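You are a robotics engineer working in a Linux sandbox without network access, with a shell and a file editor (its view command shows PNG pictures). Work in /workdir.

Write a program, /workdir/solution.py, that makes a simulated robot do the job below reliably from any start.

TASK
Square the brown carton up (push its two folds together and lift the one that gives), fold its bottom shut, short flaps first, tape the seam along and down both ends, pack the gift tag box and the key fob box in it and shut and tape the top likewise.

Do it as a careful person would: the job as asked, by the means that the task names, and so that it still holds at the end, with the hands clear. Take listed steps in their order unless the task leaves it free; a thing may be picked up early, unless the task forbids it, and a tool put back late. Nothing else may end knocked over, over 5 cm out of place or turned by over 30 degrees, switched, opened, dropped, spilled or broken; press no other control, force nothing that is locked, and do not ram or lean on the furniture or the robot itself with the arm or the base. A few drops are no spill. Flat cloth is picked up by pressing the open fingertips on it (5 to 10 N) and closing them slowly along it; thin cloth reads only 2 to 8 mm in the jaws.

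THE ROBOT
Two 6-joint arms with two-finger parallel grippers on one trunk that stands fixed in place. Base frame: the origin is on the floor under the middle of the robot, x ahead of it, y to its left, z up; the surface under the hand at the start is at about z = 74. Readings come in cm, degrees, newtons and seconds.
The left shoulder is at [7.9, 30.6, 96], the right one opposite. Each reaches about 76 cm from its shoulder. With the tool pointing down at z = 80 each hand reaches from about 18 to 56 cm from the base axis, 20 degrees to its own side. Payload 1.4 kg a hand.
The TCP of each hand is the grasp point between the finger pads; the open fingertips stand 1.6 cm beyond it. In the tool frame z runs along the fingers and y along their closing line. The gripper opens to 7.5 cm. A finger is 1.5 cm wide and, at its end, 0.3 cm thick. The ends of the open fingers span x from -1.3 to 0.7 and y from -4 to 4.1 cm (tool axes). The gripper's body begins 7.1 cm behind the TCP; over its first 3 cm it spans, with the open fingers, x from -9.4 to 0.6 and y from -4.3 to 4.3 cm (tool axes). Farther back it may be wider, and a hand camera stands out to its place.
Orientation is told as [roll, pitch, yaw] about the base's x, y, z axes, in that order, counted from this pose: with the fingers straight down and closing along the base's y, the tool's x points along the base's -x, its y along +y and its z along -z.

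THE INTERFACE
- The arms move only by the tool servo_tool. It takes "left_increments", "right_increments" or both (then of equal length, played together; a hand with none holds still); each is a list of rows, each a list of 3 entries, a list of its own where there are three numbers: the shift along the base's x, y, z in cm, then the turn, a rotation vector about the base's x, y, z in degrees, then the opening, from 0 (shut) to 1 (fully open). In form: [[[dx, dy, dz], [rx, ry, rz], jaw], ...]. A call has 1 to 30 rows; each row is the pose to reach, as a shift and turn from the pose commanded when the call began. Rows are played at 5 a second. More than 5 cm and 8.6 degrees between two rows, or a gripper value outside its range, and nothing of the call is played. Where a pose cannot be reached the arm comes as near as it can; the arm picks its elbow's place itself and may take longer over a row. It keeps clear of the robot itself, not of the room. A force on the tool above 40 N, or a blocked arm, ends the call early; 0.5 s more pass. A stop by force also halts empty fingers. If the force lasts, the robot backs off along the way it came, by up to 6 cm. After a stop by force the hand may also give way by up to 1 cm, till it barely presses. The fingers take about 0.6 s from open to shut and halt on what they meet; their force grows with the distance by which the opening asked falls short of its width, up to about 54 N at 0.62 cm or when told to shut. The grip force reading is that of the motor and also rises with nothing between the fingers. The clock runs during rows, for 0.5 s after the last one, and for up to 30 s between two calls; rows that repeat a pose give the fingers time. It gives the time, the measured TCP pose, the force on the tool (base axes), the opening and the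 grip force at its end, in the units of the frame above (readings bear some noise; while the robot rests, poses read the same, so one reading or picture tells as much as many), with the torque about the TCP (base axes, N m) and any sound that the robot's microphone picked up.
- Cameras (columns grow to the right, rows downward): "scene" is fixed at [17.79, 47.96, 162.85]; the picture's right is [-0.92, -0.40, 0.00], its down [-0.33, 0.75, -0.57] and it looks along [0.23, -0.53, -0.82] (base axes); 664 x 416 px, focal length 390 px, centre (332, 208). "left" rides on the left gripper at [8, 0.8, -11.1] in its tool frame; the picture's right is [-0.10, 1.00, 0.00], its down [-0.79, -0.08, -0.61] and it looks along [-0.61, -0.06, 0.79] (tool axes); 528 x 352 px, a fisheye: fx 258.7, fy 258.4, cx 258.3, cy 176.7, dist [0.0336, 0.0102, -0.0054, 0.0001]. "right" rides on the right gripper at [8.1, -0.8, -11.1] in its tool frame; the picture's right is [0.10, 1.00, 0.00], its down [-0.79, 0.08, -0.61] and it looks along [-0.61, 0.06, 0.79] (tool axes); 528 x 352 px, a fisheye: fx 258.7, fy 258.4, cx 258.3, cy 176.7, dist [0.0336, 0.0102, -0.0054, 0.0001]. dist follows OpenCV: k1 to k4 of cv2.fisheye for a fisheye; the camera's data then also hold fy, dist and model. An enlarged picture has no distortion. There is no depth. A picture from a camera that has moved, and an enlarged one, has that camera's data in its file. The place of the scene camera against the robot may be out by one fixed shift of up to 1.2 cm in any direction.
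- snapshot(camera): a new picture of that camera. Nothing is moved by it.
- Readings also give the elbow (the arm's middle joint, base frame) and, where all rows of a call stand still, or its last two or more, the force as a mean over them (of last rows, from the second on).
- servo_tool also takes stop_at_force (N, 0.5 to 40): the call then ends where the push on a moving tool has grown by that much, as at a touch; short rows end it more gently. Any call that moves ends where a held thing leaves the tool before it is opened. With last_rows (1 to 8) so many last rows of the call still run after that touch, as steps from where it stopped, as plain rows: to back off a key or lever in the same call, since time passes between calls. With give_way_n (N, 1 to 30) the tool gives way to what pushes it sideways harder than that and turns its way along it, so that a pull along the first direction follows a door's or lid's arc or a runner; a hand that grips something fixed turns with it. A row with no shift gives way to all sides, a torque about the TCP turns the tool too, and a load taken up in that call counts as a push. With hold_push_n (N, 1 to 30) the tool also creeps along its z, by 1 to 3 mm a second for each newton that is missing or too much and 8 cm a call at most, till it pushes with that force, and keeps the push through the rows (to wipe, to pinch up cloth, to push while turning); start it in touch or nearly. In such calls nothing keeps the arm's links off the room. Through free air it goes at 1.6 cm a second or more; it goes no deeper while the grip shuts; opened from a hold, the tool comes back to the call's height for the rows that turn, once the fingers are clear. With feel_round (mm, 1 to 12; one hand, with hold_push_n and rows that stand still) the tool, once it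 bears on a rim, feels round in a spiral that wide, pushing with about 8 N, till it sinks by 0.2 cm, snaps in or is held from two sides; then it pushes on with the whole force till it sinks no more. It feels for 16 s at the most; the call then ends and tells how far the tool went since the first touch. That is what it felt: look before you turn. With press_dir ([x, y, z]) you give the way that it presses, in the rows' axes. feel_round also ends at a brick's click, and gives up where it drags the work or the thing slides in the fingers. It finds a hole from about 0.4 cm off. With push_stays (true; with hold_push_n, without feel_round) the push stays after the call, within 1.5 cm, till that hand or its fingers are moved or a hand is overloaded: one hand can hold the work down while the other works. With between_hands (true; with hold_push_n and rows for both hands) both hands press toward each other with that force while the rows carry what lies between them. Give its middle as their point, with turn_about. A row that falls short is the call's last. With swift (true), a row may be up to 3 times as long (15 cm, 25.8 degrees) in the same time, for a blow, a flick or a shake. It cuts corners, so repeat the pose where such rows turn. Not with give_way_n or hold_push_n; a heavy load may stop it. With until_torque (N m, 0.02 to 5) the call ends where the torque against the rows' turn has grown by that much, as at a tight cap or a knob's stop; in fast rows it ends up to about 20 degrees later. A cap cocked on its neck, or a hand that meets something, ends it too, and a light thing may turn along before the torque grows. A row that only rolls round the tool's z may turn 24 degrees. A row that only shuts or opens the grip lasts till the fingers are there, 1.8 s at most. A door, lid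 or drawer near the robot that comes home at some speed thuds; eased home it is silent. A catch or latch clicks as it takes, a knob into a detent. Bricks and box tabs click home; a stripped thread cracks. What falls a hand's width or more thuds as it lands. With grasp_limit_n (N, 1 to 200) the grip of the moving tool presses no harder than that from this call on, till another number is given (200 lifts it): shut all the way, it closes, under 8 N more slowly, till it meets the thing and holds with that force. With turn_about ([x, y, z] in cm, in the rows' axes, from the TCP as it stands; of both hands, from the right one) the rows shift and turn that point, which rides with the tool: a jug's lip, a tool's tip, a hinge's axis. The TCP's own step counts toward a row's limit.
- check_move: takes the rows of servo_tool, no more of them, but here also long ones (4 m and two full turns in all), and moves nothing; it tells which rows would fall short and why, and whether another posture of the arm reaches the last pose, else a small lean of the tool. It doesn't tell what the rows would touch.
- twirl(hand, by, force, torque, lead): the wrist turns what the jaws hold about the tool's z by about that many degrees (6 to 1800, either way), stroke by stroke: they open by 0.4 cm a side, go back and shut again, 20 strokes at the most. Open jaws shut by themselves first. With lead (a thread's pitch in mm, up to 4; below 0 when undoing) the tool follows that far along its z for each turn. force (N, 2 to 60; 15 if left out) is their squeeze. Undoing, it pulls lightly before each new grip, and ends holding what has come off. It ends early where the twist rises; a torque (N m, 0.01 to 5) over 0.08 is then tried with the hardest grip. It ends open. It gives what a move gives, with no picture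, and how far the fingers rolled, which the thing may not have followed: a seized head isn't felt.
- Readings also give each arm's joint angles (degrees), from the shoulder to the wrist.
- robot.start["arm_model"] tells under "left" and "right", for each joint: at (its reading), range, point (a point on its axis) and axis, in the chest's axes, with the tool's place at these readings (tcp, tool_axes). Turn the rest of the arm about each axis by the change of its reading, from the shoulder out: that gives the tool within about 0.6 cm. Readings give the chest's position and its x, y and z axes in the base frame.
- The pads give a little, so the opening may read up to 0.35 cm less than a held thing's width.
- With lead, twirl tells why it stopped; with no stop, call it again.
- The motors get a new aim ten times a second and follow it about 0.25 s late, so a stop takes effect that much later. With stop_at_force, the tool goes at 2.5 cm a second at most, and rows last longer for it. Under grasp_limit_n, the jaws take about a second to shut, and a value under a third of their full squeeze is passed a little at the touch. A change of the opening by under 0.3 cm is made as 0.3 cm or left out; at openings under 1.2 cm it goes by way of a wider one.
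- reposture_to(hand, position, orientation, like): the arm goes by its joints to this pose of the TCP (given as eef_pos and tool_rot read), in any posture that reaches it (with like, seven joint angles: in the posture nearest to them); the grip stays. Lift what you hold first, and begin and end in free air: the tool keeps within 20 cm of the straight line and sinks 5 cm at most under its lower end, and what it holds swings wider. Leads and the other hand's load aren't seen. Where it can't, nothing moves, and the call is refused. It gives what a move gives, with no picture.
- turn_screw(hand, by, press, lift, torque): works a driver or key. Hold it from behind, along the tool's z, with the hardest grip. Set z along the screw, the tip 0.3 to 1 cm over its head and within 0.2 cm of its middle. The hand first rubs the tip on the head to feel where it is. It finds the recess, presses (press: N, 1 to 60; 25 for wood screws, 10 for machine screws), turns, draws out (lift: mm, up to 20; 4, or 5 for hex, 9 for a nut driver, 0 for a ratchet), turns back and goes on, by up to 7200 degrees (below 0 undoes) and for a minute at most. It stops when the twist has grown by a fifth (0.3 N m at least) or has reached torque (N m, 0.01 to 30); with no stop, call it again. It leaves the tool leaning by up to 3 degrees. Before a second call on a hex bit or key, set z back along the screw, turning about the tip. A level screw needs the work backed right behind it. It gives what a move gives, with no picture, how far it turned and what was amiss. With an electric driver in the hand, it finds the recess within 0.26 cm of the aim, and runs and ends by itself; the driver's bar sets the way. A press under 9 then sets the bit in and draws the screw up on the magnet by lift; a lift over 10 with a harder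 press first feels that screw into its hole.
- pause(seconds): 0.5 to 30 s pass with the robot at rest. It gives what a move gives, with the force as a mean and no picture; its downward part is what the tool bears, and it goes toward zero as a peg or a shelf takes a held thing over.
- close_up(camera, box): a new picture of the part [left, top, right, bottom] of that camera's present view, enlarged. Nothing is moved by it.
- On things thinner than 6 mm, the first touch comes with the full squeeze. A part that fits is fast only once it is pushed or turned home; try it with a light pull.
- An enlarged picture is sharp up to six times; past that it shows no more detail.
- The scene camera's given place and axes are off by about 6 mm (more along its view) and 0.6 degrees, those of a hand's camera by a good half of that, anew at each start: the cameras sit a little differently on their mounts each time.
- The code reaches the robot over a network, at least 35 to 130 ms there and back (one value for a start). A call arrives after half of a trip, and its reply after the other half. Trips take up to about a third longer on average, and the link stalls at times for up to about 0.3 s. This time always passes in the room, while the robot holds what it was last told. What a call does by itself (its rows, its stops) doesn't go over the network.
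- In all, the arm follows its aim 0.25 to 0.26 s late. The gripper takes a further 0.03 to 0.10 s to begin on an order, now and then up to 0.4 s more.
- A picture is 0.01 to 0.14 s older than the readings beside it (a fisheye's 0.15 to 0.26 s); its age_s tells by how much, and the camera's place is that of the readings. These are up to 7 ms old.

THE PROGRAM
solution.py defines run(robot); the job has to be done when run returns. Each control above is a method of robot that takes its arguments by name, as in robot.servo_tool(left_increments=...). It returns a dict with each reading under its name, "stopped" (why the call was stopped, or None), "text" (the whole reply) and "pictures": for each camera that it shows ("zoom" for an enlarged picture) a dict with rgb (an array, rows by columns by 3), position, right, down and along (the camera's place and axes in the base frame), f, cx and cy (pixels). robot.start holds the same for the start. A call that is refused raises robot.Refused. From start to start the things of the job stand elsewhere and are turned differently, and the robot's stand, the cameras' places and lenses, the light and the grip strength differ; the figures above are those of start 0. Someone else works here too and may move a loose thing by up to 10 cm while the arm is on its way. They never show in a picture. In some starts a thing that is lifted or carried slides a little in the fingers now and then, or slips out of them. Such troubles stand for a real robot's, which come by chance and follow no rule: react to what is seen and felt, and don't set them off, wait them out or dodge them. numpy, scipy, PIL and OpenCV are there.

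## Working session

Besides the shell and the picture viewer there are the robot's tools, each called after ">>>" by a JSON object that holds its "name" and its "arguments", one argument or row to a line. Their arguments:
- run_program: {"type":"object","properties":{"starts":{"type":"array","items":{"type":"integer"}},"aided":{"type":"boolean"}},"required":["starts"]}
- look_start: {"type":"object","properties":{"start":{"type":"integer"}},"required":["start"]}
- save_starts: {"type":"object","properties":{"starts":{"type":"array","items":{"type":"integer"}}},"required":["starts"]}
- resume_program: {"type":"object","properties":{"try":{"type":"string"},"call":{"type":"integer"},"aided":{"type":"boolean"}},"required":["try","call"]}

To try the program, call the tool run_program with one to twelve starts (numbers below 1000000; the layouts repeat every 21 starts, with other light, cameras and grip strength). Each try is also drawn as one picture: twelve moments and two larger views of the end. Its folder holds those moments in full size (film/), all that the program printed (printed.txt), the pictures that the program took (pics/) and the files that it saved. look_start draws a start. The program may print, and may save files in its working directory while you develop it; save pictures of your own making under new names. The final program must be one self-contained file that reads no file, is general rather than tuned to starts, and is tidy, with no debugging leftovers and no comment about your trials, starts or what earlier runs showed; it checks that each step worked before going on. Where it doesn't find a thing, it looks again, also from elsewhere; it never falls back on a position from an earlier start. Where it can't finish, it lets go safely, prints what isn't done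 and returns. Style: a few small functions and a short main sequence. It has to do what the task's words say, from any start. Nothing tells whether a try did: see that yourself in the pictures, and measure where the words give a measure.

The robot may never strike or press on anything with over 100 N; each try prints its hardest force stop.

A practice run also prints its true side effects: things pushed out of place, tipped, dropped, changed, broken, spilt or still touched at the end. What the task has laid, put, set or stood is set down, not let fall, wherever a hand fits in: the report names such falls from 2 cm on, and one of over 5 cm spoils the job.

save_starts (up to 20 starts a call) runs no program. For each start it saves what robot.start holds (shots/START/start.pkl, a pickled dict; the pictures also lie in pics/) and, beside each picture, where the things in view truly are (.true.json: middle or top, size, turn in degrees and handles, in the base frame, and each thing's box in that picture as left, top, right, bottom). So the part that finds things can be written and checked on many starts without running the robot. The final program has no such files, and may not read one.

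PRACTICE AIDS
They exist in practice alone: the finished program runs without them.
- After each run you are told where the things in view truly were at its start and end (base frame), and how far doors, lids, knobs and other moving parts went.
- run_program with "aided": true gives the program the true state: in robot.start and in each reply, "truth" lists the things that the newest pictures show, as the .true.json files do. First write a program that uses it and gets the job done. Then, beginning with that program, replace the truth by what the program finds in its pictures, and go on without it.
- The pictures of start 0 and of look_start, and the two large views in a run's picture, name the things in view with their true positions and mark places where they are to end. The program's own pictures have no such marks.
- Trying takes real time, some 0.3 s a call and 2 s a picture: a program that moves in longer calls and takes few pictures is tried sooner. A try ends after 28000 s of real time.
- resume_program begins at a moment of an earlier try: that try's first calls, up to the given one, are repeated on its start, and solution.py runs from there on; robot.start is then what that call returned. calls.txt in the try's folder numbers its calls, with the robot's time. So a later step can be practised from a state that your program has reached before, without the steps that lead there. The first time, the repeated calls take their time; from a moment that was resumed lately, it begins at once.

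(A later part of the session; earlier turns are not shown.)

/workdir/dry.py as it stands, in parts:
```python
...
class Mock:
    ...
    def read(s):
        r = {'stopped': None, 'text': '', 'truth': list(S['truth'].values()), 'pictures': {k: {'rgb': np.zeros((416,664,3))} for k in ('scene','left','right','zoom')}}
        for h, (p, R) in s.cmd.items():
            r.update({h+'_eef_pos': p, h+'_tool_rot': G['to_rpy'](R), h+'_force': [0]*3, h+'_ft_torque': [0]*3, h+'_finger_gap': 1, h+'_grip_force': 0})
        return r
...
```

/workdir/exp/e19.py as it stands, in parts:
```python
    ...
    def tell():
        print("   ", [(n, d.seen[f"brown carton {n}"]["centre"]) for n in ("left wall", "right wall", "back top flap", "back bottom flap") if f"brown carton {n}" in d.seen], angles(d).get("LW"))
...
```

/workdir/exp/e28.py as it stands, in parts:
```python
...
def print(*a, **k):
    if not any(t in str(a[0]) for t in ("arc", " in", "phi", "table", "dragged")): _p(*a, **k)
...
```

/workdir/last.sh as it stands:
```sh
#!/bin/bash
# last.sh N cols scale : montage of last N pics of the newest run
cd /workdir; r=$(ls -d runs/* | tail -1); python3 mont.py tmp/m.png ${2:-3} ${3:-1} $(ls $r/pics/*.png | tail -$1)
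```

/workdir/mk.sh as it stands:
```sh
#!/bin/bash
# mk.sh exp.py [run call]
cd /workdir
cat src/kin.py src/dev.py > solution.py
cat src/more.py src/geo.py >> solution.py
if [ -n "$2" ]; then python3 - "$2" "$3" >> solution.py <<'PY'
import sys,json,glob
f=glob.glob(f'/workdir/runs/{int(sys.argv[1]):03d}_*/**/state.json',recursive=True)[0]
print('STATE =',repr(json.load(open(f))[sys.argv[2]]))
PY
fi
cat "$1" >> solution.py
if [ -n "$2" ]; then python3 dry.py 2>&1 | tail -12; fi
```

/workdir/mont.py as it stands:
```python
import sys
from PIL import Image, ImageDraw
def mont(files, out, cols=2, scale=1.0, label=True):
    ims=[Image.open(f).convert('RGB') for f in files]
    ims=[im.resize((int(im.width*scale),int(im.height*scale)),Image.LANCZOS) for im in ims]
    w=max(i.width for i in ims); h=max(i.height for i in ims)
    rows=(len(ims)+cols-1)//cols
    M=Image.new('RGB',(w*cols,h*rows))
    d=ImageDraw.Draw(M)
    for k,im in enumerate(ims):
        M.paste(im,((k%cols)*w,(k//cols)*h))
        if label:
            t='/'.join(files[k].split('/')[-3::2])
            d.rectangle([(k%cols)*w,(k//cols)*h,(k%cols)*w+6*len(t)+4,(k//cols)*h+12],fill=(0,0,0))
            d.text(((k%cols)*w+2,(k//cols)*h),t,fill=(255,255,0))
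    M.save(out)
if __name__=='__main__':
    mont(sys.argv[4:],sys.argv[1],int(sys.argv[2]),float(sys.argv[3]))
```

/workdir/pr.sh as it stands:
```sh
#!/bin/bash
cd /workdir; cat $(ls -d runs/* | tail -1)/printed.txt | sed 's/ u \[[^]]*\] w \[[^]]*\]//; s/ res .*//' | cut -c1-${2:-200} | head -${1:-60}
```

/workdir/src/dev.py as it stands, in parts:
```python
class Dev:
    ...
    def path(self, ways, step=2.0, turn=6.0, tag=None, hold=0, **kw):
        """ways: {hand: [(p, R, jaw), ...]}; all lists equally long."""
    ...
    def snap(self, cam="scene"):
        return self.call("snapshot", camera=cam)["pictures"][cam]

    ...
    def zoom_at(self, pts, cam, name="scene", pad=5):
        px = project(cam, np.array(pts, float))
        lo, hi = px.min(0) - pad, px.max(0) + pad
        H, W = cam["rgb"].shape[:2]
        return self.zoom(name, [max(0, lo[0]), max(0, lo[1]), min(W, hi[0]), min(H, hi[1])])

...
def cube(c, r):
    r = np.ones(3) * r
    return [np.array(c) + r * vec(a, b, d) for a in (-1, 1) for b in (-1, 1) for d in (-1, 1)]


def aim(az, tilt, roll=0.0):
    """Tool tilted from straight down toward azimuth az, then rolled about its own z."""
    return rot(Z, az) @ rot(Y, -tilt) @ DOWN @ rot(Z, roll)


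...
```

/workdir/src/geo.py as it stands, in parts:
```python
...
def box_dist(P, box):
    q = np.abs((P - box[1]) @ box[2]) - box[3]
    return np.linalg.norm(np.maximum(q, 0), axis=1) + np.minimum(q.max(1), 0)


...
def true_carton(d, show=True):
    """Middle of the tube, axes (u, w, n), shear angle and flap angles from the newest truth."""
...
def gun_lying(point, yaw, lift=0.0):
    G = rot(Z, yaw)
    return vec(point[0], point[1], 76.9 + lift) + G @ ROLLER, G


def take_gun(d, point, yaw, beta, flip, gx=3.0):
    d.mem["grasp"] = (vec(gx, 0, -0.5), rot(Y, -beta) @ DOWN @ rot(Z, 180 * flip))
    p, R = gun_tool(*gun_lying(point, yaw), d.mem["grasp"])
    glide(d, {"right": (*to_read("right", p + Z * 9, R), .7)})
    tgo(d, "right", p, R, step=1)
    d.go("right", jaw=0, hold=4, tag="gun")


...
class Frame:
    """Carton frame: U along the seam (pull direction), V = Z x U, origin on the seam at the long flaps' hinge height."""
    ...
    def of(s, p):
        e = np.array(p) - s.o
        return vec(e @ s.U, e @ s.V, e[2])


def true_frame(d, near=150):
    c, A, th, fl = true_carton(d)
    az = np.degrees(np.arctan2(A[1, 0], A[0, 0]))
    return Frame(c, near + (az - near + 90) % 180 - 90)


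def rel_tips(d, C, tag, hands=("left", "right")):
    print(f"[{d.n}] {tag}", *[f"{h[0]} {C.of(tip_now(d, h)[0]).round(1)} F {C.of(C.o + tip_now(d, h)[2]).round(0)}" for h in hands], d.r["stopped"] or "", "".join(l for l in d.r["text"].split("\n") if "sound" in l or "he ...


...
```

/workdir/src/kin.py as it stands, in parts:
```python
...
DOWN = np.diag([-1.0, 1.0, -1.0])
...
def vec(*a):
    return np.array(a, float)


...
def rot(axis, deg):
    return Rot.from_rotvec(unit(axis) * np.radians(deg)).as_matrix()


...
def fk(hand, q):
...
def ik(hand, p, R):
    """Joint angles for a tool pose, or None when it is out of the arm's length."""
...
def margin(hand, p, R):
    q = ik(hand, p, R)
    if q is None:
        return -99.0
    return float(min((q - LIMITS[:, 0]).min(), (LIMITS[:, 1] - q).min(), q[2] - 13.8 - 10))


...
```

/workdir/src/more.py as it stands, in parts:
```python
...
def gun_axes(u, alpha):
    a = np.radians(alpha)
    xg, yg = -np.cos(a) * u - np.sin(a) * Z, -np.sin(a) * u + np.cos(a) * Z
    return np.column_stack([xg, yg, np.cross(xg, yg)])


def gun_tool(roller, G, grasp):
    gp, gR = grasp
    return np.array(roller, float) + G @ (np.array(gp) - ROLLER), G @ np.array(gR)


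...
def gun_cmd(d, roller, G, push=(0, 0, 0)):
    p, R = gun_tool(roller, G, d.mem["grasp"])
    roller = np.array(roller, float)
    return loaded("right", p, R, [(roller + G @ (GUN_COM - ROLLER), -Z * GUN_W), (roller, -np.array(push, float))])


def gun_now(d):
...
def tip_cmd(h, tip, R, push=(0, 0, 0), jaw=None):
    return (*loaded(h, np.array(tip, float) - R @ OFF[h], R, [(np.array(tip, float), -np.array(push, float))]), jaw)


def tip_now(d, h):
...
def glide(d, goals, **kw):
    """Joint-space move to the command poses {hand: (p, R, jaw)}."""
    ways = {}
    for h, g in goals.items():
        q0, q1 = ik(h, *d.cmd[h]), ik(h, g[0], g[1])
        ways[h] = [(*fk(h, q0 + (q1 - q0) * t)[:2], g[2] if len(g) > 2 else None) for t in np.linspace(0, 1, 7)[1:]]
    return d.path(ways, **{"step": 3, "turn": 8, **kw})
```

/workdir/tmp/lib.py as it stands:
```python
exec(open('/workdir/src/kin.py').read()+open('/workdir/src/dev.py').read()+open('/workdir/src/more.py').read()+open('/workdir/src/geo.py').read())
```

```bash
cd /workdir
cat >> src/geo.py <<'EOF'


def gun_points():
    P = [(x, y, z) for x in np.arange(-6, 7.1, 1) for y in (-1.1, 1.1) for z in (-1.7, 1.7)]
    P += [(13.05 + 5.45 * np.cos(a), 2.5 + 5.45 * np.sin(a), z) for a in np.arange(0, 6.28, .25) for z in (-2.6, 0, 2.6)]
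    P += [(23.55 + 1.2 * np.cos(a), -3.35 + 1.2 * np.sin(a), z) for a in np.arange(0, 6.28, .6) for z in (-2.9, 0, 2.9)]
    P += [(22.35, -.85, z) for z in (-2.6, 0, 2.6)] + [(x, y, -2.9) for x in np.arange(6, 24) for y in (-2, 2 if x < 18 else -4)]
    return np.array(P)


def hold_cmd(C, u, z, gap, push=(0, 0, 0), tilt=18, v=0):
    return tip_cmd("left", C(u, v, z), aim(C.az + 180, tilt), push, gap / 7.5)


def shut_long(d, C, u=8, F=18):
    glide(d, {"left": hold_cmd(C, u + 1, 9.5, 7.5)})
    d.path({"left": [hold_cmd(C, u, 5.6, 7.5)]}, step=1); rel_tips(d, C, "on", ["left"]); true_carton(d)
    d.path({"left": [hold_cmd(C, u, z, g, -Z * f) for z, g, f in ((4.5, 6, 4), (3, 4.5, 9), (1.5, 3.5, 14), (.4, 3, F))]}, step=.6); rel_tips(d, C, "shut", ["left"]); true_carton(d)


def gun_at(d, C, u, z, alpha, push=(0, 0, 0), v=0):
    return (*gun_cmd(d, C(u, v, z), gun_axes(C.U, alpha), push), 0)


def gun_rel(d, C, tag):
    roller, G, F = gun_now(d)
    print(f"[{d.n}] {tag} roller", C.of(roller).round(1), "alpha", round(np.degrees(np.arctan2(-G[2, 0], G[2, 1])), 1), "axis", C.of(C.o + G[:, 2]).round(2), "F", C.of(C.o + F).round(1), "left", C.of(tip_now(d, "left")[0]).round(1), d.r["stopped"] or "",
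          [l for l in d.r["text"].split("\n") if "sound" in l or "hear" in l] or "")
EOF
cat > tmp/t4.py <<'EOF'
exec(open('/workdir/tmp/lib.py').read())
SID=13
class D: pass
d=D()
C=Frame(vec(44,-1.8,86.6),147)
for beta in (10,18,25,32):
    d.mem={"grasp":(vec(3,0,-.5), rot(Y,-beta)@DOWN@rot(Z,180))}
    pk=[gun_tool(*gun_lying((47.1,-40),-105,l), d.mem["grasp"]) for l in (0,9)]
    ps=[gun_tool(C(u,0,z),gun_axes(C.U,a),d.mem["grasp"]) for u,z,a in ((-16,-4.5,85),(-12.5,-4.5,85),(-12.5,1.5,85),(-5,1.6,75),(5,1.6,60),(12.5,1.5,45),(12.5,-5,42),(12.5,-5,65))]
    print(beta,[int(margin("right",*p)) for p in pk+ps])
    if beta==18:
        q0,q1=ik("right",*pk[1]),ik("right",*ps[0]); print(q0,q1)
        for t in np.linspace(0,1,8):
            p,R,_=fk("right",q0+(q1-q0)*t); G=R@d.mem["grasp"][1].T; P=(gun_points()-d.mem["grasp"][0])@G.T+p
            print("  ",p.round(0),"minz",P[:,2].min().round(1),"maxx",P[:,0].max().round(1),"carton",box_dist(P,("c",C(0,0,-9),np.column_stack([C.U,C.V,Z]),vec(11.4,7.9,9.4))).min().round(1))
EOF
python3 tmp/t4.py
```

```text
10 [35, 28, 41, 44, 44, 60, 55, 53, 43, 45]
18 [38, 28, 44, 47, 47, 64, 64, 50, 47, 53]
[ -5.2   41.7   81.68  59.79  17.73 -79.71] [  9.43  24.89  78.02  12.05 -43.14 -22.91]
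   [ 46. -43.  85.] minz 83.0 maxx 51.6 carton 19.4
   [ 50. -39.  86.] minz 78.8 maxx 54.5 carton 15.9
   [ 53. -35.  88.] minz 75.6 maxx 57.7 carton 13.4
   [ 56. -30.  90.] minz 73.9 maxx 61.0 carton 12.4
   [ 59. -25.  93.] minz 74.1 maxx 64.0 carton 12.8
   [ 60. -20.  98.] minz 76.5 maxx 66.4 carton 10.9
   [ 60. -15. 103.] minz 80.6 maxx 67.7 carton 7.5
   [ 59. -11. 108.] minz 86.0 maxx 67.5 carton 3.4
25 [41, 27, 42, 51, 33, 62, 72, 45, 42, 61]
32 [38, 25, 28, 40, 13, 51, 61, 41, 38, 64]
```

```bash
cd /workdir && cat >> src/geo.py <<'EOF'


def swing(d, goal, bump=9, h="right"):
    q0, q1 = ik(h, *d.cmd[h]), ik(h, goal[0], goal[1])
    ways = []
    for t in np.linspace(0, 1, 9)[1:]:
        p, R, _ = fk(h, q0 + (q1 - q0) * t)
        ways.append((p + Z * bump * np.sin(np.pi * t), R, None))
    d.path({h: ways}, step=2.5, turn=7)
EOF
cat > exp/e46.py <<'EOF'
SID = 13
def run(robot):
    d = Dev(robot)
    C = true_frame(d)
    shut_long(d, C)
    C = true_frame(d); d.mem["C"] = (C.o - Z*5.05, C.az)
    take_gun(d, (47.1, -40), -105, 18, 1)
    d.path({"right": [gun_cmd(d, *gun_lying((47.1, -40), -105, l)) for l in (1, 9)]}, step=1.5)
    swing(d, gun_at(d, C, -16, -4.5, 85)); gun_rel(d, C, "pre")
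    sc = d.snap(); d.mem["sc"] = {k: v for k, v in sc.items() if k != "rgb"}; d.tell("gun"); true_carton(d)
    d.path({"right": [gun_at(d, C, -12.8, -4.5, 85)]}, step=.6); gun_rel(d, C, "near")
    d.path({"right": [gun_at(d, C, -12.55, -4.5, 85, C.U * 5)]}, step=.5, hold=3); gun_rel(d, C, "press"); true_carton(d)
    for z in (-3, -1.5, 0):
        d.path({"right": [gun_at(d, C, -12.55, z, 85, C.U * 5)]}, step=.5); gun_rel(d, C, "up")
    for a in (30, 60, 90):
        n = C.U * np.cos(np.radians(a)) - Z * np.sin(np.radians(a))
        d.path({"right": [gun_at(d, C, -11.2 - 1.35 * np.cos(np.radians(a)), .2 + 1.35 * np.sin(np.radians(a)), 85, n * 5)]}, step=.5); gun_rel(d, C, "edge")
    for u in (-8, -5, -2):
        d.path({"right": [gun_at(d, C, u, 1.55, 85, -Z * 7)]}, step=.6); gun_rel(d, C, "top")
    d.zoom_at(cube(C(-5, 0, 0), 10), sc); true_carton(d)
EOF
./mk.sh exp/e46.py 69 112
```

```text
  File "/workdir/dry.py", line 30, in <module>
    m = Mock(); G['run'](m)
                ~~~~~~~~^^^
  File "/workdir/solution.py", line 824, in run
    d.zoom_at(cube(C(-5, 0, 0), 10), sc); true_carton(d)
    ~~~~~~~~~^^^^^^^^^^^^^^^^^^^^^^^^^^^
  File "/workdir/solution.py", line 234, in zoom_at
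    px = project(cam, np.array(pts, float))
  File "/workdir/solution.py", line 103, in project
    d = np.asarray(pts, float) - cam["position"]
                                 ~~~^^^^^^^^^^^^
KeyError: 'position'
```

```bash
cd /workdir && python3 - <<'EOF'
s=open('dry.py').read()
s=s.replace("{'rgb': np.zeros((416,664,3))}","{'rgb': np.zeros((416,664,3)), 'position': np.array([17,48,160.]), 'right': np.array([-.92,-.4,0]), 'down': np.array([-.33,.75,-.57]), 'along': np.array([.23,-.53,-.82]), 'f': 390, 'cx': 332, 'cy': 208}")
open('dry.py','w').write(s)
EOF
./mk.sh exp/e46.py 69 112
```

```text
dry ok, calls to 133
```

>>> {"name": "resume_program", "arguments": {
  "try": "runs/069_start13",
  "call": 112,
  "aided": true
}}

```text
start 13: the program ran to its end; ended at 270 s after 21 calls; force stops 0; side effects: carton back bottom is still touched; carton front bottom is still touched; tape gun is still touched; picture: runs/070_start13/film.png
truly, at the start (base frame, cm): brown carton middle [45.3, -11.9, 74.2], turned -90.0 degrees; gift tag box middle [62.5, 8.4, 77.7], turned -69.0 degrees; brown carton inside top [40.9, -11.9, 81.8], turned -90.0 degrees; key fob box middle [48.1, 21.5, 77.0], turned -135.0 degrees; brown carton back bottom flap middle [36.4, -26.9, 75.1], turned to 0.0 degrees (shut 90.0, open 0.0); brown carton back wall middle [45.3, -26.9, 75.1], turned to 178.0 degrees (shut 90.0, open 0.0); brown carton back top flap middle [54.2, -27.0, 75.1], turned to 0.0 degrees (shut 90.0, open 0.0); blue tape gun middle [59.5, -46.9, 76.9], turned -22.0 degrees
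truly, at the end (base frame, cm): brown carton middle [36.9, -6.0, 88.8], turned -34.0 degrees; gift tag box middle [64.8, 18.5, 77.7], turned -91.0 degrees; brown carton inside top [40.4, 1.0, 93.1], turned -34.0 degrees; key fob box middle [62.5, 29.4, 77.0], turned -91.0 degrees; brown carton left bottom flap middle [34.6, 4.6, 90.8], turned to 102.7 degrees (shut 90.0, open 0.0); brown carton left wall middle [32.5, 6.2, 86.2], turned to 87.3 degrees (shut 90.0, open 0.0); brown carton front bottom flap middle [38.1, -2.2, 93.7], turned to 90.7 degrees (shut 90.0, open 0.0); blue tape gun middle [52.2, -9.4, 105.5], turned -58.0 degrees; brown carton back bottom flap middle [43.0, 3.9, 93.7], turned to 90.5 degrees (shut 90.0, open 0.0); brown carton back wall middle [46.1, 6.3, 88.8], turned to 92.7 degrees (shut 90.0, open 0.0); brown carton left top flap middle [34.2, 5.0, 77.9], turned to 1.1 degrees (shut 90.0, open 0.0); brown carton right bottom flap middle [46.9, -3.2, 94.3], turned to 102.6 degrees (shut 90.0, open 0.0); brown carton front top flap middle [38.7, -7.2, 80.2], turned to 1.1 degrees (shut 90.0, open 0.0); brown carton back top flap middle [47.8, 5.1, 80.2], turned to 0.2 degrees (shut 90.0, open 0.0); brown carton right wall middle [50.5, -5.9, 91.5], turned to 87.3 degrees (shut 90.0, open 0.0); brown carton right top flap middle [52.1, -7.1, 83.2], turned to -0.0 degrees (shut 90.0, open 0.0)
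truly, parts that move: brown carton back bottom flap turns from 90 (shut) to 0 (open) degrees: 0 at the start, -1.5 to 90.6 on the way, 90.5 at the end; brown carton back wall turns from 90 (shut) to 0 (open) degrees: 178 at the start, 88.8 to 178 on the way, 92.7 at the end; brown carton back top flap turns from 90 (shut) to 0 (open) degrees: 0 at the start, 0 to 1.5 on the way, 0.2 at the end; brown carton right bottom flap turns from 90 (shut) to 0 (open) degrees: 102.8 at the start, 102.6 to 102.8 on the way, 102.6 at the end; brown carton left bottom flap turns from 90 (shut) to 0 (open) degrees: 102.9 at the start, 102.7 to 102.9 on the way, 102.7 at the end; brown carton right wall turns from 90 (shut) to 0 (open) degrees: 87.7 at the start, 87.3 to 91.3 on the way, 87.3 at the end; brown carton left wall turns from 90 (shut) to 0 (open) degrees: 87.7 at the start, 87.3 to 91.3 on the way, 87.3 at the end; brown carton front bottom flap turns from 90 (shut) to 0 (open) degrees: -1.4 at the start, -1.4 to 90.7 on the way, 90.7 at the end
F': 35.6, 'RBF': 102.7, 'BBF': 38.5, 'LBF': 102.7} res 0.06 12
[115] shut l [ 8.5 -0.  -0.1] F [ 0.  0. 17.]  
   [115] carton [44.2 -1.8 86.6] u [ 0.83 -0.56  0.  ] w [ 0.  0. -1.] th 87.4 {'FBF': 90.6, 'RBF': 102.6, 'BBF': 90.6, 'LBF': 102.7} res 0.06 12
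   [115] carton [44.2 -1.8 86.6] u [ 0.83 -0.56  0.  ] w [ 0.  0. -1.] th 87.4 {'FBF': 90.6, 'RBF': 102.6, 'BBF': 90.6, 'LBF': 102.7} res 0.06 12
[118] gun r p [ 46.5 -42.8  76.8] rpy [-0.3 19.2 76.5] err [-0.15 -0.06  0.12] [-0.   0.1  0.1] F [-1.7, 0.0, 1.2] T [0.02, 0.08, -0.05] gap 2.18 51.0 
[120] pre roller [-16.    0.1  -4.4] alpha 85.1 axis [0. 1. 0.] F [0.  0.7 0.4] left [ 8.6  0.2 -0.1]  
      blue tape gun {'centre': [60.5, -12.6, 101.4], 'yaw': -41.0, 'tilt': 89, 'foot_top_z': [85.6, 117.2], 'handles': [[58.5, -11.2, 110.6]]}
   [121] carton [44.2 -1.8 86.6] u [ 0.83 -0.56  0.  ] w [ 0.  0. -1.] th 87.4 {'FBF': 90.6, 'RBF': 102.6, 'BBF': 90.6, 'LBF': 102.7} res 0.06 12
[122] near roller [-12.9   0.1  -4.6] alpha 85.1 axis [-0.  1.  0.] F [-0.   0.2 -0. ] left [ 8.6  0.2 -0.1]  
[123] press roller [-11.8   0.   -4.5] alpha 86.4 axis [0. 1. 0.] F [-4.4  0.1  0.6] left [ 9.2  0.1 -0.1]  ['heard: rip']
   [123] carton [43.8 -1.5 87.1] u [ 0.83 -0.56  0.04] w [ 0.03 -0.02 -1.  ] th 87.4 {'FBF': 90.6, 'RBF': 102.6, 'BBF': 90.6, 'LBF': 102.7} res 0.06 12
[124] up roller [-11.1   0.3  -3.3] alpha 87.2 axis [-0.01  1.    0.01] F [-4.1 -0.   0.1] left [10.2  0.1 -0.1]  
[125] up roller [-10.    0.4  -1.7] alpha 88.6 axis [-0.02  1.    0.01] F [-3.5  0.3  0.6] left [11.5 -0.  -0.2]  
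[126] up roller [-9.6  0.7 -0.3] alpha 89.3 axis [-0.02  1.    0.02] F [-3.3  0.7  0.6] left [11.8  0.  -0.2]  
[127] edge roller [-9.6  1.2 -0.4] alpha 89.6 axis [-0.01  1.    0.04] F [-3.   0.2  1.3] left [11.8  0.  -0.2]  
[128] edge roller [-9.8  2.1 -1.3] alpha 89.5 axis [0.   1.   0.07] F [-1.9  0.1  1. ] left [11.8  0.  -0.2]  
[129] edge roller [-10.6   2.6  -2. ] alpha 88.0 axis [0.02 1.   0.09] F [-0.4 -0.1  0.1] left [11.1  0.1 -0.2]  
[130] top roller [-10.4   3.   -2.4] alpha 84.1 axis [0.06 0.99 0.1 ] F [-2.4 -0.3  0.7] left [10.9  0.1 -0.1]  
[131] top roller [-9.5  2.9 -1.7] alpha 80.8 axis [0.09 0.99 0.09] F [-3.7  0.   1.4] left [11.8  0.1 -0.2]  
[132] top roller [-8.6  2.6 -0.9] alpha 77.6 axis [0.11 0.99 0.07] F [-5.   0.   1.8] left [12.7  0.  -0.3]  
   [133] carton [41.5  0.2 88.8] u [ 0.81 -0.54  0.24] w [ 0.19 -0.14 -0.97] th 87.3 {'FBF': 90.7, 'RBF': 102.6, 'BBF': 90.5, 'LBF': 102.7} res 0.07 12
```

```bash
cd /workdir && ./pr.sh 12; ./last.sh 2 2 1.3
```

```text
   [112] carton [44.1 -1.8 86.6] th 87.4 {'FBF': 35.6, 'RBF': 102.7, 'BBF': 37.4, 'LBF': 102.7}
[114] on l [8.  0.1 5.8] F [0. 0. 1.]  
   [114] carton [44.4 -1.7 86.6] th 87.4 {'FBF': 35.6, 'RBF': 102.7, 'BBF': 38.5, 'LBF': 102.7}
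[115] shut l [ 8.5 -0.  -0.1] F [ 0.  0. 17.]  
   [115] carton [44.2 -1.8 86.6] th 87.4 {'FBF': 90.6, 'RBF': 102.6, 'BBF': 90.6, 'LBF': 102.7}
   [115] carton [44.2 -1.8 86.6] th 87.4 {'FBF': 90.6, 'RBF': 102.6, 'BBF': 90.6, 'LBF': 102.7}
[118] gun r p [ 46.5 -42.8  76.8] rpy [-0.3 19.2 76.5] err [-0.15 -0.06  0.12] [-0.   0.1  0.1] F [-1.7, 0.0, 1.2] T [0.02, 0.08, -0.05] gap 2.18 51.0 
[120] pre roller [-16.    0.1  -4.4] alpha 85.1 axis [0. 1. 0.] F [0.  0.7 0.4] left [ 8.6  0.2 -0.1]  
      blue tape gun {'centre': [60.5, -12.6, 101.4], 'yaw': -41.0, 'tilt': 89, 'foot_top_z': [85.6, 117.2], 'handles': [[58.5, -11.2, 110.6]]}
   [121] carton [44.2 -1.8 86.6] th 87.4 {'FBF': 90.6, 'RBF': 102.6, 'BBF': 90.6, 'LBF': 102.7}
[122] near roller [-12.9   0.1  -4.6] alpha 85.1 axis [-0.  1.  0.] F [-0.   0.2 -0. ] left [ 8.6  0.2 -0.1]  
[123] press roller [-11.8   0.   -4.5] alpha 86.4 axis [0. 1. 0.] F [-4.4  0.1  0.6] left [ 9.2  0.1 -0.1]  ['heard: rip']
```

View /workdir/tmp/m.png

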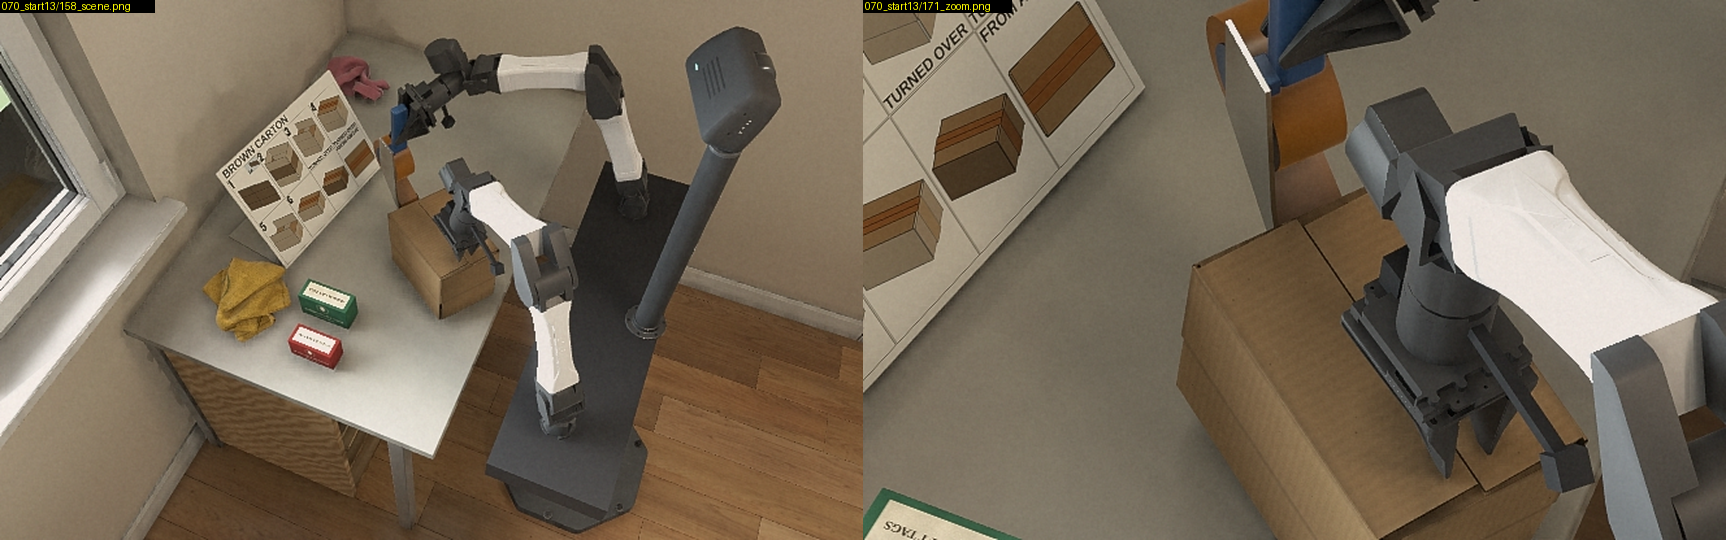

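```bash
cd /workdir
cat > exp/e47.py <<'EOF'
SID = 13
def run(robot):
    d = Dev(robot)
    C = true_frame(d)
    shut_long(d, C, u=1.5, F=20)
    C = true_frame(d); d.mem["C"] = (C.o - Z*5.05, C.az)
    L = C.of(tip_now(d, "left")[0])
    take_gun(d, (47.1, -40), -105, 18, 1)
    d.path({"right": [gun_cmd(d, *gun_lying((47.1, -40), -105, l)) for l in (1, 9)]}, step=1.5)
    swing(d, gun_at(d, C, -16, -4.5, 87)); gun_rel(d, C, "pre")
    sc = d.snap(); d.mem["sc"] = {k: v for k, v in sc.items() if k != "rgb"}
    d.path({"right": [gun_at(d, C, -12.8, -4.5, 87)]}, step=.6); gun_rel(d, C, "near")
    for F in (1.5, 3, 4):
        d.path({"right": [gun_at(d, C, -12.55, -4.5, 87, C.U * F)], "left": [hold_cmd(C, L[0], L[2], 3, -Z * 20 - C.U * F * .6)]}, step=.5); gun_rel(d, C, f"press {F}")
    true_carton(d)
    for z in (-3.5, -2.5, -1.5, -.5, .5, 1.5):
        d.path({"right": [gun_at(d, C, -12.55, z, 87, C.U * 3.5)]}, step=.5); gun_rel(d, C, f"up {z}"); true_carton(d)
        if C.of(gun_now(d)[0])[2] > -.6: break
    d.zoom_at(cube(C(-5, 0, 0), 10), sc)
EOF
./mk.sh exp/e47.py 69 112
```

```text
  File "/workdir/solution.py", line 782, in shut_long
    glide(d, {"left": hold_cmd(C, u + 1, 9.5, 7.5)})
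                      ~~~~~~~~^^^^^^^^^^^^^^^^^^^^
  File "/workdir/solution.py", line 778, in hold_cmd
    return tip_cmd("left", C(u, v, z), aim(C.az + 180, tilt), push, gap / 7.5)
  File "/workdir/solution.py", line 375, in tip_cmd
    return (*loaded(h, np.array(tip, float) - R @ OFF[h], R, [(np.array(tip, float), -np.array(push, float))]), jaw)
             ~~~~~~^^^^^^^^^^^^^^^^^^^^^^^^^^^^^^^^^^^^^^^^^^^^^^^^^^^^^^^^^^^^^^^^^^^^^^^^^^^^^^^^^^^^^^^^^^^
  File "/workdir/solution.py", line 340, in loaded
    assert np.all(qc > LIMITS[:, 0]) and np.all(qc < LIMITS[:, 1]), ("limit", qc)
           ^^^^^^^^^^^^^^^^^^^^^^^^^^^^^^^^^^^^^^^^^^^^^^^^^^^^^^^
AssertionError: ('limit', array([-41.87,  47.32,  23.56,  88.73,  -4.62,  -8.32]))
```

>>> {"name": "resume_program", "arguments": {
  "try": "runs/069_start13",
  "call": 112,
  "aided": true
}}

```text
start 13: the program crashed; ended at 228 s after 0 calls; force stops 0; side effects: none; picture: runs/071_start13/film.png
truly, at the start (base frame, cm): brown carton middle [45.3, -11.9, 74.2], turned -90.0 degrees; gift tag box middle [62.5, 8.4, 77.7], turned -69.0 degrees; brown carton inside top [40.9, -11.9, 81.8], turned -90.0 degrees; key fob box middle [48.1, 21.5, 77.0], turned -135.0 degrees; brown carton back bottom flap middle [36.4, -26.9, 75.1], turned to 0.0 degrees (shut 90.0, open 0.0); brown carton back wall middle [45.3, -26.9, 75.1], turned to 178.0 degrees (shut 90.0, open 0.0); brown carton back top flap middle [54.2, -27.0, 75.1], turned to 0.0 degrees (shut 90.0, open 0.0); blue tape gun middle [59.5, -46.9, 76.9], turned -22.0 degrees
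truly, at the end (base frame, cm): brown carton middle [39.6, -8.1, 86.6], turned -33.0 degrees; gift tag box middle [64.8, 18.5, 77.7], turned -91.0 degrees; brown carton inside top [43.8, -1.6, 91.1], turned -33.0 degrees; key fob box middle [62.5, 29.4, 77.0], turned -91.0 degrees; brown carton left bottom flap middle [37.8, 2.1, 90.5], turned to 102.7 degrees (shut 90.0, open 0.0); brown carton front bottom flap middle [40.9, -6.2, 94.8], turned to 35.6 degrees (shut 90.0, open 0.0); brown carton back bottom flap middle [47.3, 2.5, 94.7], turned to 37.4 degrees (shut 90.0, open 0.0); brown carton left wall middle [34.8, 4.3, 86.6], turned to 87.4 degrees (shut 90.0, open 0.0); brown carton right bottom flap middle [50.5, -5.8, 90.5], turned to 102.7 degrees (shut 90.0, open 0.0); brown carton back wall middle [48.6, 4.4, 86.6], turned to 92.6 degrees (shut 90.0, open 0.0); brown carton right wall middle [53.5, -7.9, 86.6], turned to 87.4 degrees (shut 90.0, open 0.0); brown carton left top flap middle [34.8, 4.3, 78.2], turned to 1.2 degrees (shut 90.0, open 0.0); brown carton front top flap middle [39.6, -8.1, 77.8], turned to -0.4 degrees (shut 90.0, open 0.0); brown carton back top flap middle [48.6, 4.4, 77.8], turned to 0.4 degrees (shut 90.0, open 0.0); brown carton right top flap middle [53.5, -7.9, 78.2], turned to -0.0 degrees (shut 90.0, open 0.0); blue tape gun middle [46.3, -49.5, 76.9], turned -105.0 degrees
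truly, parts that move: brown carton back bottom flap turns from 90 (shut) to 0 (open) degrees: 0 at the start, 0 to 37.4 on the way, 37.4 at the end; brown carton back wall turns from 90 (shut) to 0 (open) degrees: 178 at the start, 92.6 to 178 on the way, 92.6 at the end; brown carton back top flap turns from 90 (shut) to 0 (open) degrees: 0 at the start, 0 to 0.4 on the way, 0.4 at the end; brown carton left bottom flap turns from 90 (shut) to 0 (open) degrees: 102.7 at the start, 102.7 to 102.7 on the way, 102.7 at the end; brown carton front bottom flap turns from 90 (shut) to 0 (open) degrees: 35.6 at the start, 35.6 to 35.6 on the way, 35.6 at the end; brown carton left wall turns from 90 (shut) to 0 (open) degrees: 87.4 at the start, 87.4 to 87.4 on the way, 87.4 at the end; brown carton right bottom flap turns from 90 (shut) to 0 (open) degrees: 102.7 at the start, 102.7 to 102.7 on the way, 102.7 at the end; brown carton right wall turns from 90 (shut) to 0 (open) degrees: 87.4 at the start, 87.4 to 87.4 on the way, 87.4 at the end
   [112] carton [44.1 -1.8 86.6] u [ 0.84 -0.55 -0.  ] w [-0.  0. -1.] th 87.4 {'FBF': 35.6, 'RBF': 102.7, 'BBF': 37.4, 'LBF': 102.7} res 0.07 12
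Traceback (most recent call last):
  File "solution.py", line 809, in run
    shut_long(d, C, u=1.5, F=20)
    ~~~~~~~~~^^^^^^^^^^^^^^^^^^^
  File "solution.py", line 782, in shut_long
    glide(d, {"left": hold_cmd(C, u + 1, 9.5, 7.5)})
                      ~~~~~~~~^^^^^^^^^^^^^^^^^^^^
  File "solution.py", line 778, in hold_cmd
    return tip_cmd("left", C(u, v, z), aim(C.az + 180, tilt), push, gap / 7.5)
  File "solution.py", line 375, in tip_cmd
    return (*loaded(h, np.array(tip, float) - R @ OFF[h], R, [(np.array(tip, float), -np.array(push, float))]), jaw)
             ~~~~~~^^^^^^^^^^^^^^^^^^^^^^^^^^^^^^^^^^^^^^^^^^^^^^^^^^^^^^^^^^^^^^^^^^^^^^^^^^^^^^^^^^^^^^^^^^^
  File "solution.py", line 340, in loaded
    assert np.all(qc > LIMITS[:, 0]) and np.all(qc < LIMITS[:, 1]), ("limit", qc)
           ^^^^^^^^^^^^^^^^^^^^^^^^^^^^^^^^^^^^^^^^^^^^^^^^^^^^^^^
AssertionError: ('limit', array([-41.87,  47.32,  23.56,  88.73,  -4.62,  -8.32]))
```

```bash
cd /workdir && python3 - <<'EOF'
s=open('/workdir/src/geo.py').read()
s=s.replace("def hold_cmd(C, u, z, gap, push=(0, 0, 0), tilt=18, v=0):\n","def hold_cmd(C, u, z, gap, push=(0, 0, 0), tilt=None, v=0):\n    tilt = tilt or np.interp(z, [1, 9], [20, 36])\n")
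open('/workdir/src/geo.py','w').write(s)
EOF
./mk.sh exp/e47.py 69 112
```

```text
dry ok, calls to 128
```

>>> {"name": "resume_program", "arguments": {
  "try": "runs/069_start13",
  "call": 112,
  "aided": true
}}

```text
start 13: the program ran to its end; ended at 263 s after 18 calls; force stops 0; side effects: carton back bottom is still touched; carton front bottom is still touched; tape gun is still touched; picture: runs/072_start13/film.png
truly, at the start (base frame, cm): brown carton middle [45.3, -11.9, 74.2], turned -90.0 degrees; gift tag box middle [62.5, 8.4, 77.7], turned -69.0 degrees; brown carton inside top [40.9, -11.9, 81.8], turned -90.0 degrees; key fob box middle [48.1, 21.5, 77.0], turned -135.0 degrees; brown carton back bottom flap middle [36.4, -26.9, 75.1], turned to 0.0 degrees (shut 90.0, open 0.0); brown carton back wall middle [45.3, -26.9, 75.1], turned to 178.0 degrees (shut 90.0, open 0.0); brown carton back top flap middle [54.2, -27.0, 75.1], turned to 0.0 degrees (shut 90.0, open 0.0); blue tape gun middle [59.5, -46.9, 76.9], turned -22.0 degrees
truly, at the end (base frame, cm): brown carton middle [39.7, -7.9, 86.6], turned -34.0 degrees; gift tag box middle [64.8, 18.5, 77.7], turned -91.0 degrees; brown carton inside top [43.9, -1.6, 91.1], turned -34.0 degrees; key fob box middle [62.5, 29.4, 77.0], turned -91.0 degrees; brown carton front bottom flap middle [41.8, -4.8, 91.7], turned to 90.6 degrees (shut 90.0, open 0.0); brown carton back bottom flap middle [46.6, 1.3, 91.7], turned to 90.7 degrees (shut 90.0, open 0.0); brown carton left bottom flap middle [37.9, 2.3, 90.5], turned to 102.7 degrees (shut 90.0, open 0.0); blue tape gun middle [58.0, -11.5, 105.2], turned -48.0 degrees; brown carton right bottom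 flap middle [50.5, -5.7, 90.5], turned to 102.6 degrees (shut 90.0, open 0.0); brown carton back wall middle [48.7, 4.5, 86.6], turned to 92.6 degrees (shut 90.0, open 0.0); brown carton left wall middle [34.9, 4.5, 86.6], turned to 87.4 degrees (shut 90.0, open 0.0); brown carton right wall middle [53.5, -7.9, 86.6], turned to 87.4 degrees (shut 90.0, open 0.0); brown carton left top flap middle [35.0, 4.4, 78.1], turned to 1.2 degrees (shut 90.0, open 0.0); brown carton front top flap middle [39.7, -7.9, 77.8], turned to 0.4 degrees (shut 90.0, open 0.0); brown carton back top flap middle [48.7, 4.4, 77.8], turned to 0.7 degrees (shut 90.0, open 0.0); leaflet middle [86.3, -10.6, 87.3], turned -100.0 degrees
truly, parts that move: brown carton back bottom flap turns from 90 (shut) to 0 (open) degrees: 0 at the start, 0 to 90.7 on the way, 90.7 at the end; brown carton back wall turns from 90 (shut) to 0 (open) degrees: 178 at the start, 92.6 to 178 on the way, 92.6 at the end; brown carton back top flap turns from 90 (shut) to 0 (open) degrees: 0 at the start, 0 to 0.7 on the way, 0.7 at the end; brown carton left bottom flap turns from 90 (shut) to 0 (open) degrees: 102.7 at the start, 102.7 to 102.7 on the way, 102.7 at the end; brown carton front bottom flap turns from 90 (shut) to 0 (open) degrees: 35.6 at the start, 35.6 to 90.6 on the way, 90.6 at the end; brown carton left wall turns from 90 (shut) to 0 (open) degrees: 87.4 at the start, 87.4 to 87.4 on the way, 87.4 at the end; brown carton right bottom flap turns from 90 (shut) to 0 (open) degrees: 102.7 at the start, 102.6 to 102.7 on the way, 102.6 at the end; brown carton right wall turns from 90 (shut) to 0 (open) degrees: 87.4 at the start, 87.4 to 87.4 on the way, 87.4 at the end
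'BBF': 37.4, 'LBF': 102.7} res 0.07 12
[114] on l [ 1.5 -0.1  5.8] F [ 0. -0.  1.]  
   [114] carton [44.3 -1.8 86.6] u [ 0.83 -0.55 -0.  ] w [-0. -0. -1.] th 87.4 {'FBF': 35.6, 'RBF': 102.7, 'BBF': 38.2, 'LBF': 102.7} res 0.06 12
[115] shut l [ 2.1  0.2 -0.3] F [-0.  0. 19.]  
   [115] carton [44.2 -1.7 86.6] u [ 0.83 -0.55  0.  ] w [ 0. -0. -1.] th 87.4 {'FBF': 90.6, 'RBF': 102.6, 'BBF': 90.6, 'LBF': 102.7} res 0.06 12
   [115] carton [44.2 -1.7 86.6] u [ 0.83 -0.55  0.  ] w [ 0. -0. -1.] th 87.4 {'FBF': 90.6, 'RBF': 102.6, 'BBF': 90.6, 'LBF': 102.7} res 0.06 12
[118] gun r p [ 46.44 -42.77  76.6 ] rpy [-0.4 18.9 76.5] err [-0.21 -0.03 -0.08] [ 0.3 -0.   0.1] F [0.7, 0.9, -0.4] T [0.0, -0.08, -0.02] gap 2.18 51.0 
[120] pre roller [-16.    0.1  -4.5] alpha 87.1 axis [-0.  1.  0.] F [0.  0.2 0.1] left [ 2.1  0.2 -0.3]  
[122] near roller [-12.9   0.1  -4.7] alpha 87.1 axis [-0.    1.    0.01] F [-0.1  0.4 -0. ] left [ 2.1  0.2 -0.3]  
[123] press 1.5 roller [-12.7   0.   -4.7] alpha 87.1 axis [0. 1. 0.] F [-1.5  0.1 -0.1] left [ 2.1  0.2 -0.3]  
[124] press 3 roller [-12.5  -0.   -4.7] alpha 87.2 axis [ 0.  1. -0.] F [-2.9 -0.7 -0.5] left [ 2.   0.3 -0.2]  
[125] press 4 roller [-12.4   0.1  -4.6] alpha 87.4 axis [0. 1. 0.] F [-3.9 -0.1 -0.1] left [ 2.   0.2 -0.2]  ['heard: rip']
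   [125] carton [44.2 -1.7 86.6] u [ 0.83 -0.55  0.  ] w [ 0. -0. -1.] th 87.4 {'FBF': 90.6, 'RBF': 102.6, 'BBF': 90.7, 'LBF': 102.7} res 0.07 12
[126] up -3.5 roller [-12.4   0.3  -3.9] alpha 87.5 axis [0.01 1.   0.01] F [-3.4 -0.4 -0.6] left [ 2.   0.2 -0.2]  
   [126] carton [44.2 -1.7 86.6] u [ 0.83 -0.55  0.  ] w [ 0. -0. -1.] th 87.4 {'FBF': 90.6, 'RBF': 102.6, 'BBF': 90.7, 'LBF': 102.7} res 0.07 12
[127] up -2.5 roller [-12.4   0.2  -2.9] alpha 87.4 axis [0.01 1.   0.01] F [-3.5 -0.4 -0.6] left [ 2.   0.1 -0.2]  
   [127] carton [44.2 -1.7 86.6] u [ 0.83 -0.55  0.  ] w [ 0. -0. -1.] th 87.4 {'FBF': 90.6, 'RBF': 102.6, 'BBF': 90.7, 'LBF': 102.7} res 0.07 12
[128] up -1.5 roller [-12.4   0.2  -1.7] alpha 87.3 axis [0.01 1.   0.01] F [-3.5  0.  -0.2] left [ 2.   0.1 -0.2]  
   [128] carton [44.2 -1.7 86.6] u [ 0.83 -0.55  0.  ] w [ 0. -0. -1.] th 87.4 {'FBF': 90.6, 'RBF': 102.6, 'BBF': 90.7, 'LBF': 102.7} res 0.07 12
[129] up -0.5 roller [-12.4   0.3  -0.6] alpha 87.3 axis [0.01 1.   0.01] F [-3.5  0.3  0.1] left [ 2.   0.1 -0.2]  
   [129] carton [44.2 -1.7 86.6] u [ 0.83 -0.55  0.  ] w [ 0. -0. -1.] th 87.4 {'FBF': 90.6, 'RBF': 102.6, 'BBF': 90.7, 'LBF': 102.7} res 0.07 12
```

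```bash
cd /workdir && ./pr.sh 14; ./last.sh 2 2 1.3
```

```text
   [112] carton [44.1 -1.8 86.6] th 87.4 {'FBF': 35.6, 'RBF': 102.7, 'BBF': 37.4, 'LBF': 102.7}
[114] on l [ 1.5 -0.1  5.8] F [ 0. -0.  1.]  
   [114] carton [44.3 -1.8 86.6] th 87.4 {'FBF': 35.6, 'RBF': 102.7, 'BBF': 38.2, 'LBF': 102.7}
[115] shut l [ 2.1  0.2 -0.3] F [-0.  0. 19.]  
   [115] carton [44.2 -1.7 86.6] th 87.4 {'FBF': 90.6, 'RBF': 102.6, 'BBF': 90.6, 'LBF': 102.7}
   [115] carton [44.2 -1.7 86.6] th 87.4 {'FBF': 90.6, 'RBF': 102.6, 'BBF': 90.6, 'LBF': 102.7}
[118] gun r p [ 46.44 -42.77  76.6 ] rpy [-0.4 18.9 76.5] err [-0.21 -0.03 -0.08] [ 0.3 -0.   0.1] F [0.7, 0.9, -0.4] T [0.0, -0.08, -0.02] gap 2.18 51.0 
[120] pre roller [-16.    0.1  -4.5] alpha 87.1 axis [-0.  1.  0.] F [0.  0.2 0.1] left [ 2.1  0.2 -0.3]  
[122] near roller [-12.9   0.1  -4.7] alpha 87.1 axis [-0.    1.    0.01] F [-0.1  0.4 -0. ] left [ 2.1  0.2 -0.3]  
[123] press 1.5 roller [-12.7   0.   -4.7] alpha 87.1 axis [0. 1. 0.] F [-1.5  0.1 -0.1] left [ 2.1  0.2 -0.3]  
[124] press 3 roller [-12.5  -0.   -4.7] alpha 87.2 axis [ 0.  1. -0.] F [-2.9 -0.7 -0.5] left [ 2.   0.3 -0.2]  
[125] press 4 roller [-12.4   0.1  -4.6] alpha 87.4 axis [0. 1. 0.] F [-3.9 -0.1 -0.1] left [ 2.   0.2 -0.2]  ['heard: rip']
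   [125] carton [44.2 -1.7 86.6] th 87.4 {'FBF': 90.6, 'RBF': 102.6, 'BBF': 90.7, 'LBF': 102.7}
[126] up -3.5 roller [-12.4   0.3  -3.9] alpha 87.5 axis [0.01 1.   0.01] F [-3.4 -0.4 -0.6] left [ 2.   0.2 -0.2]  
```

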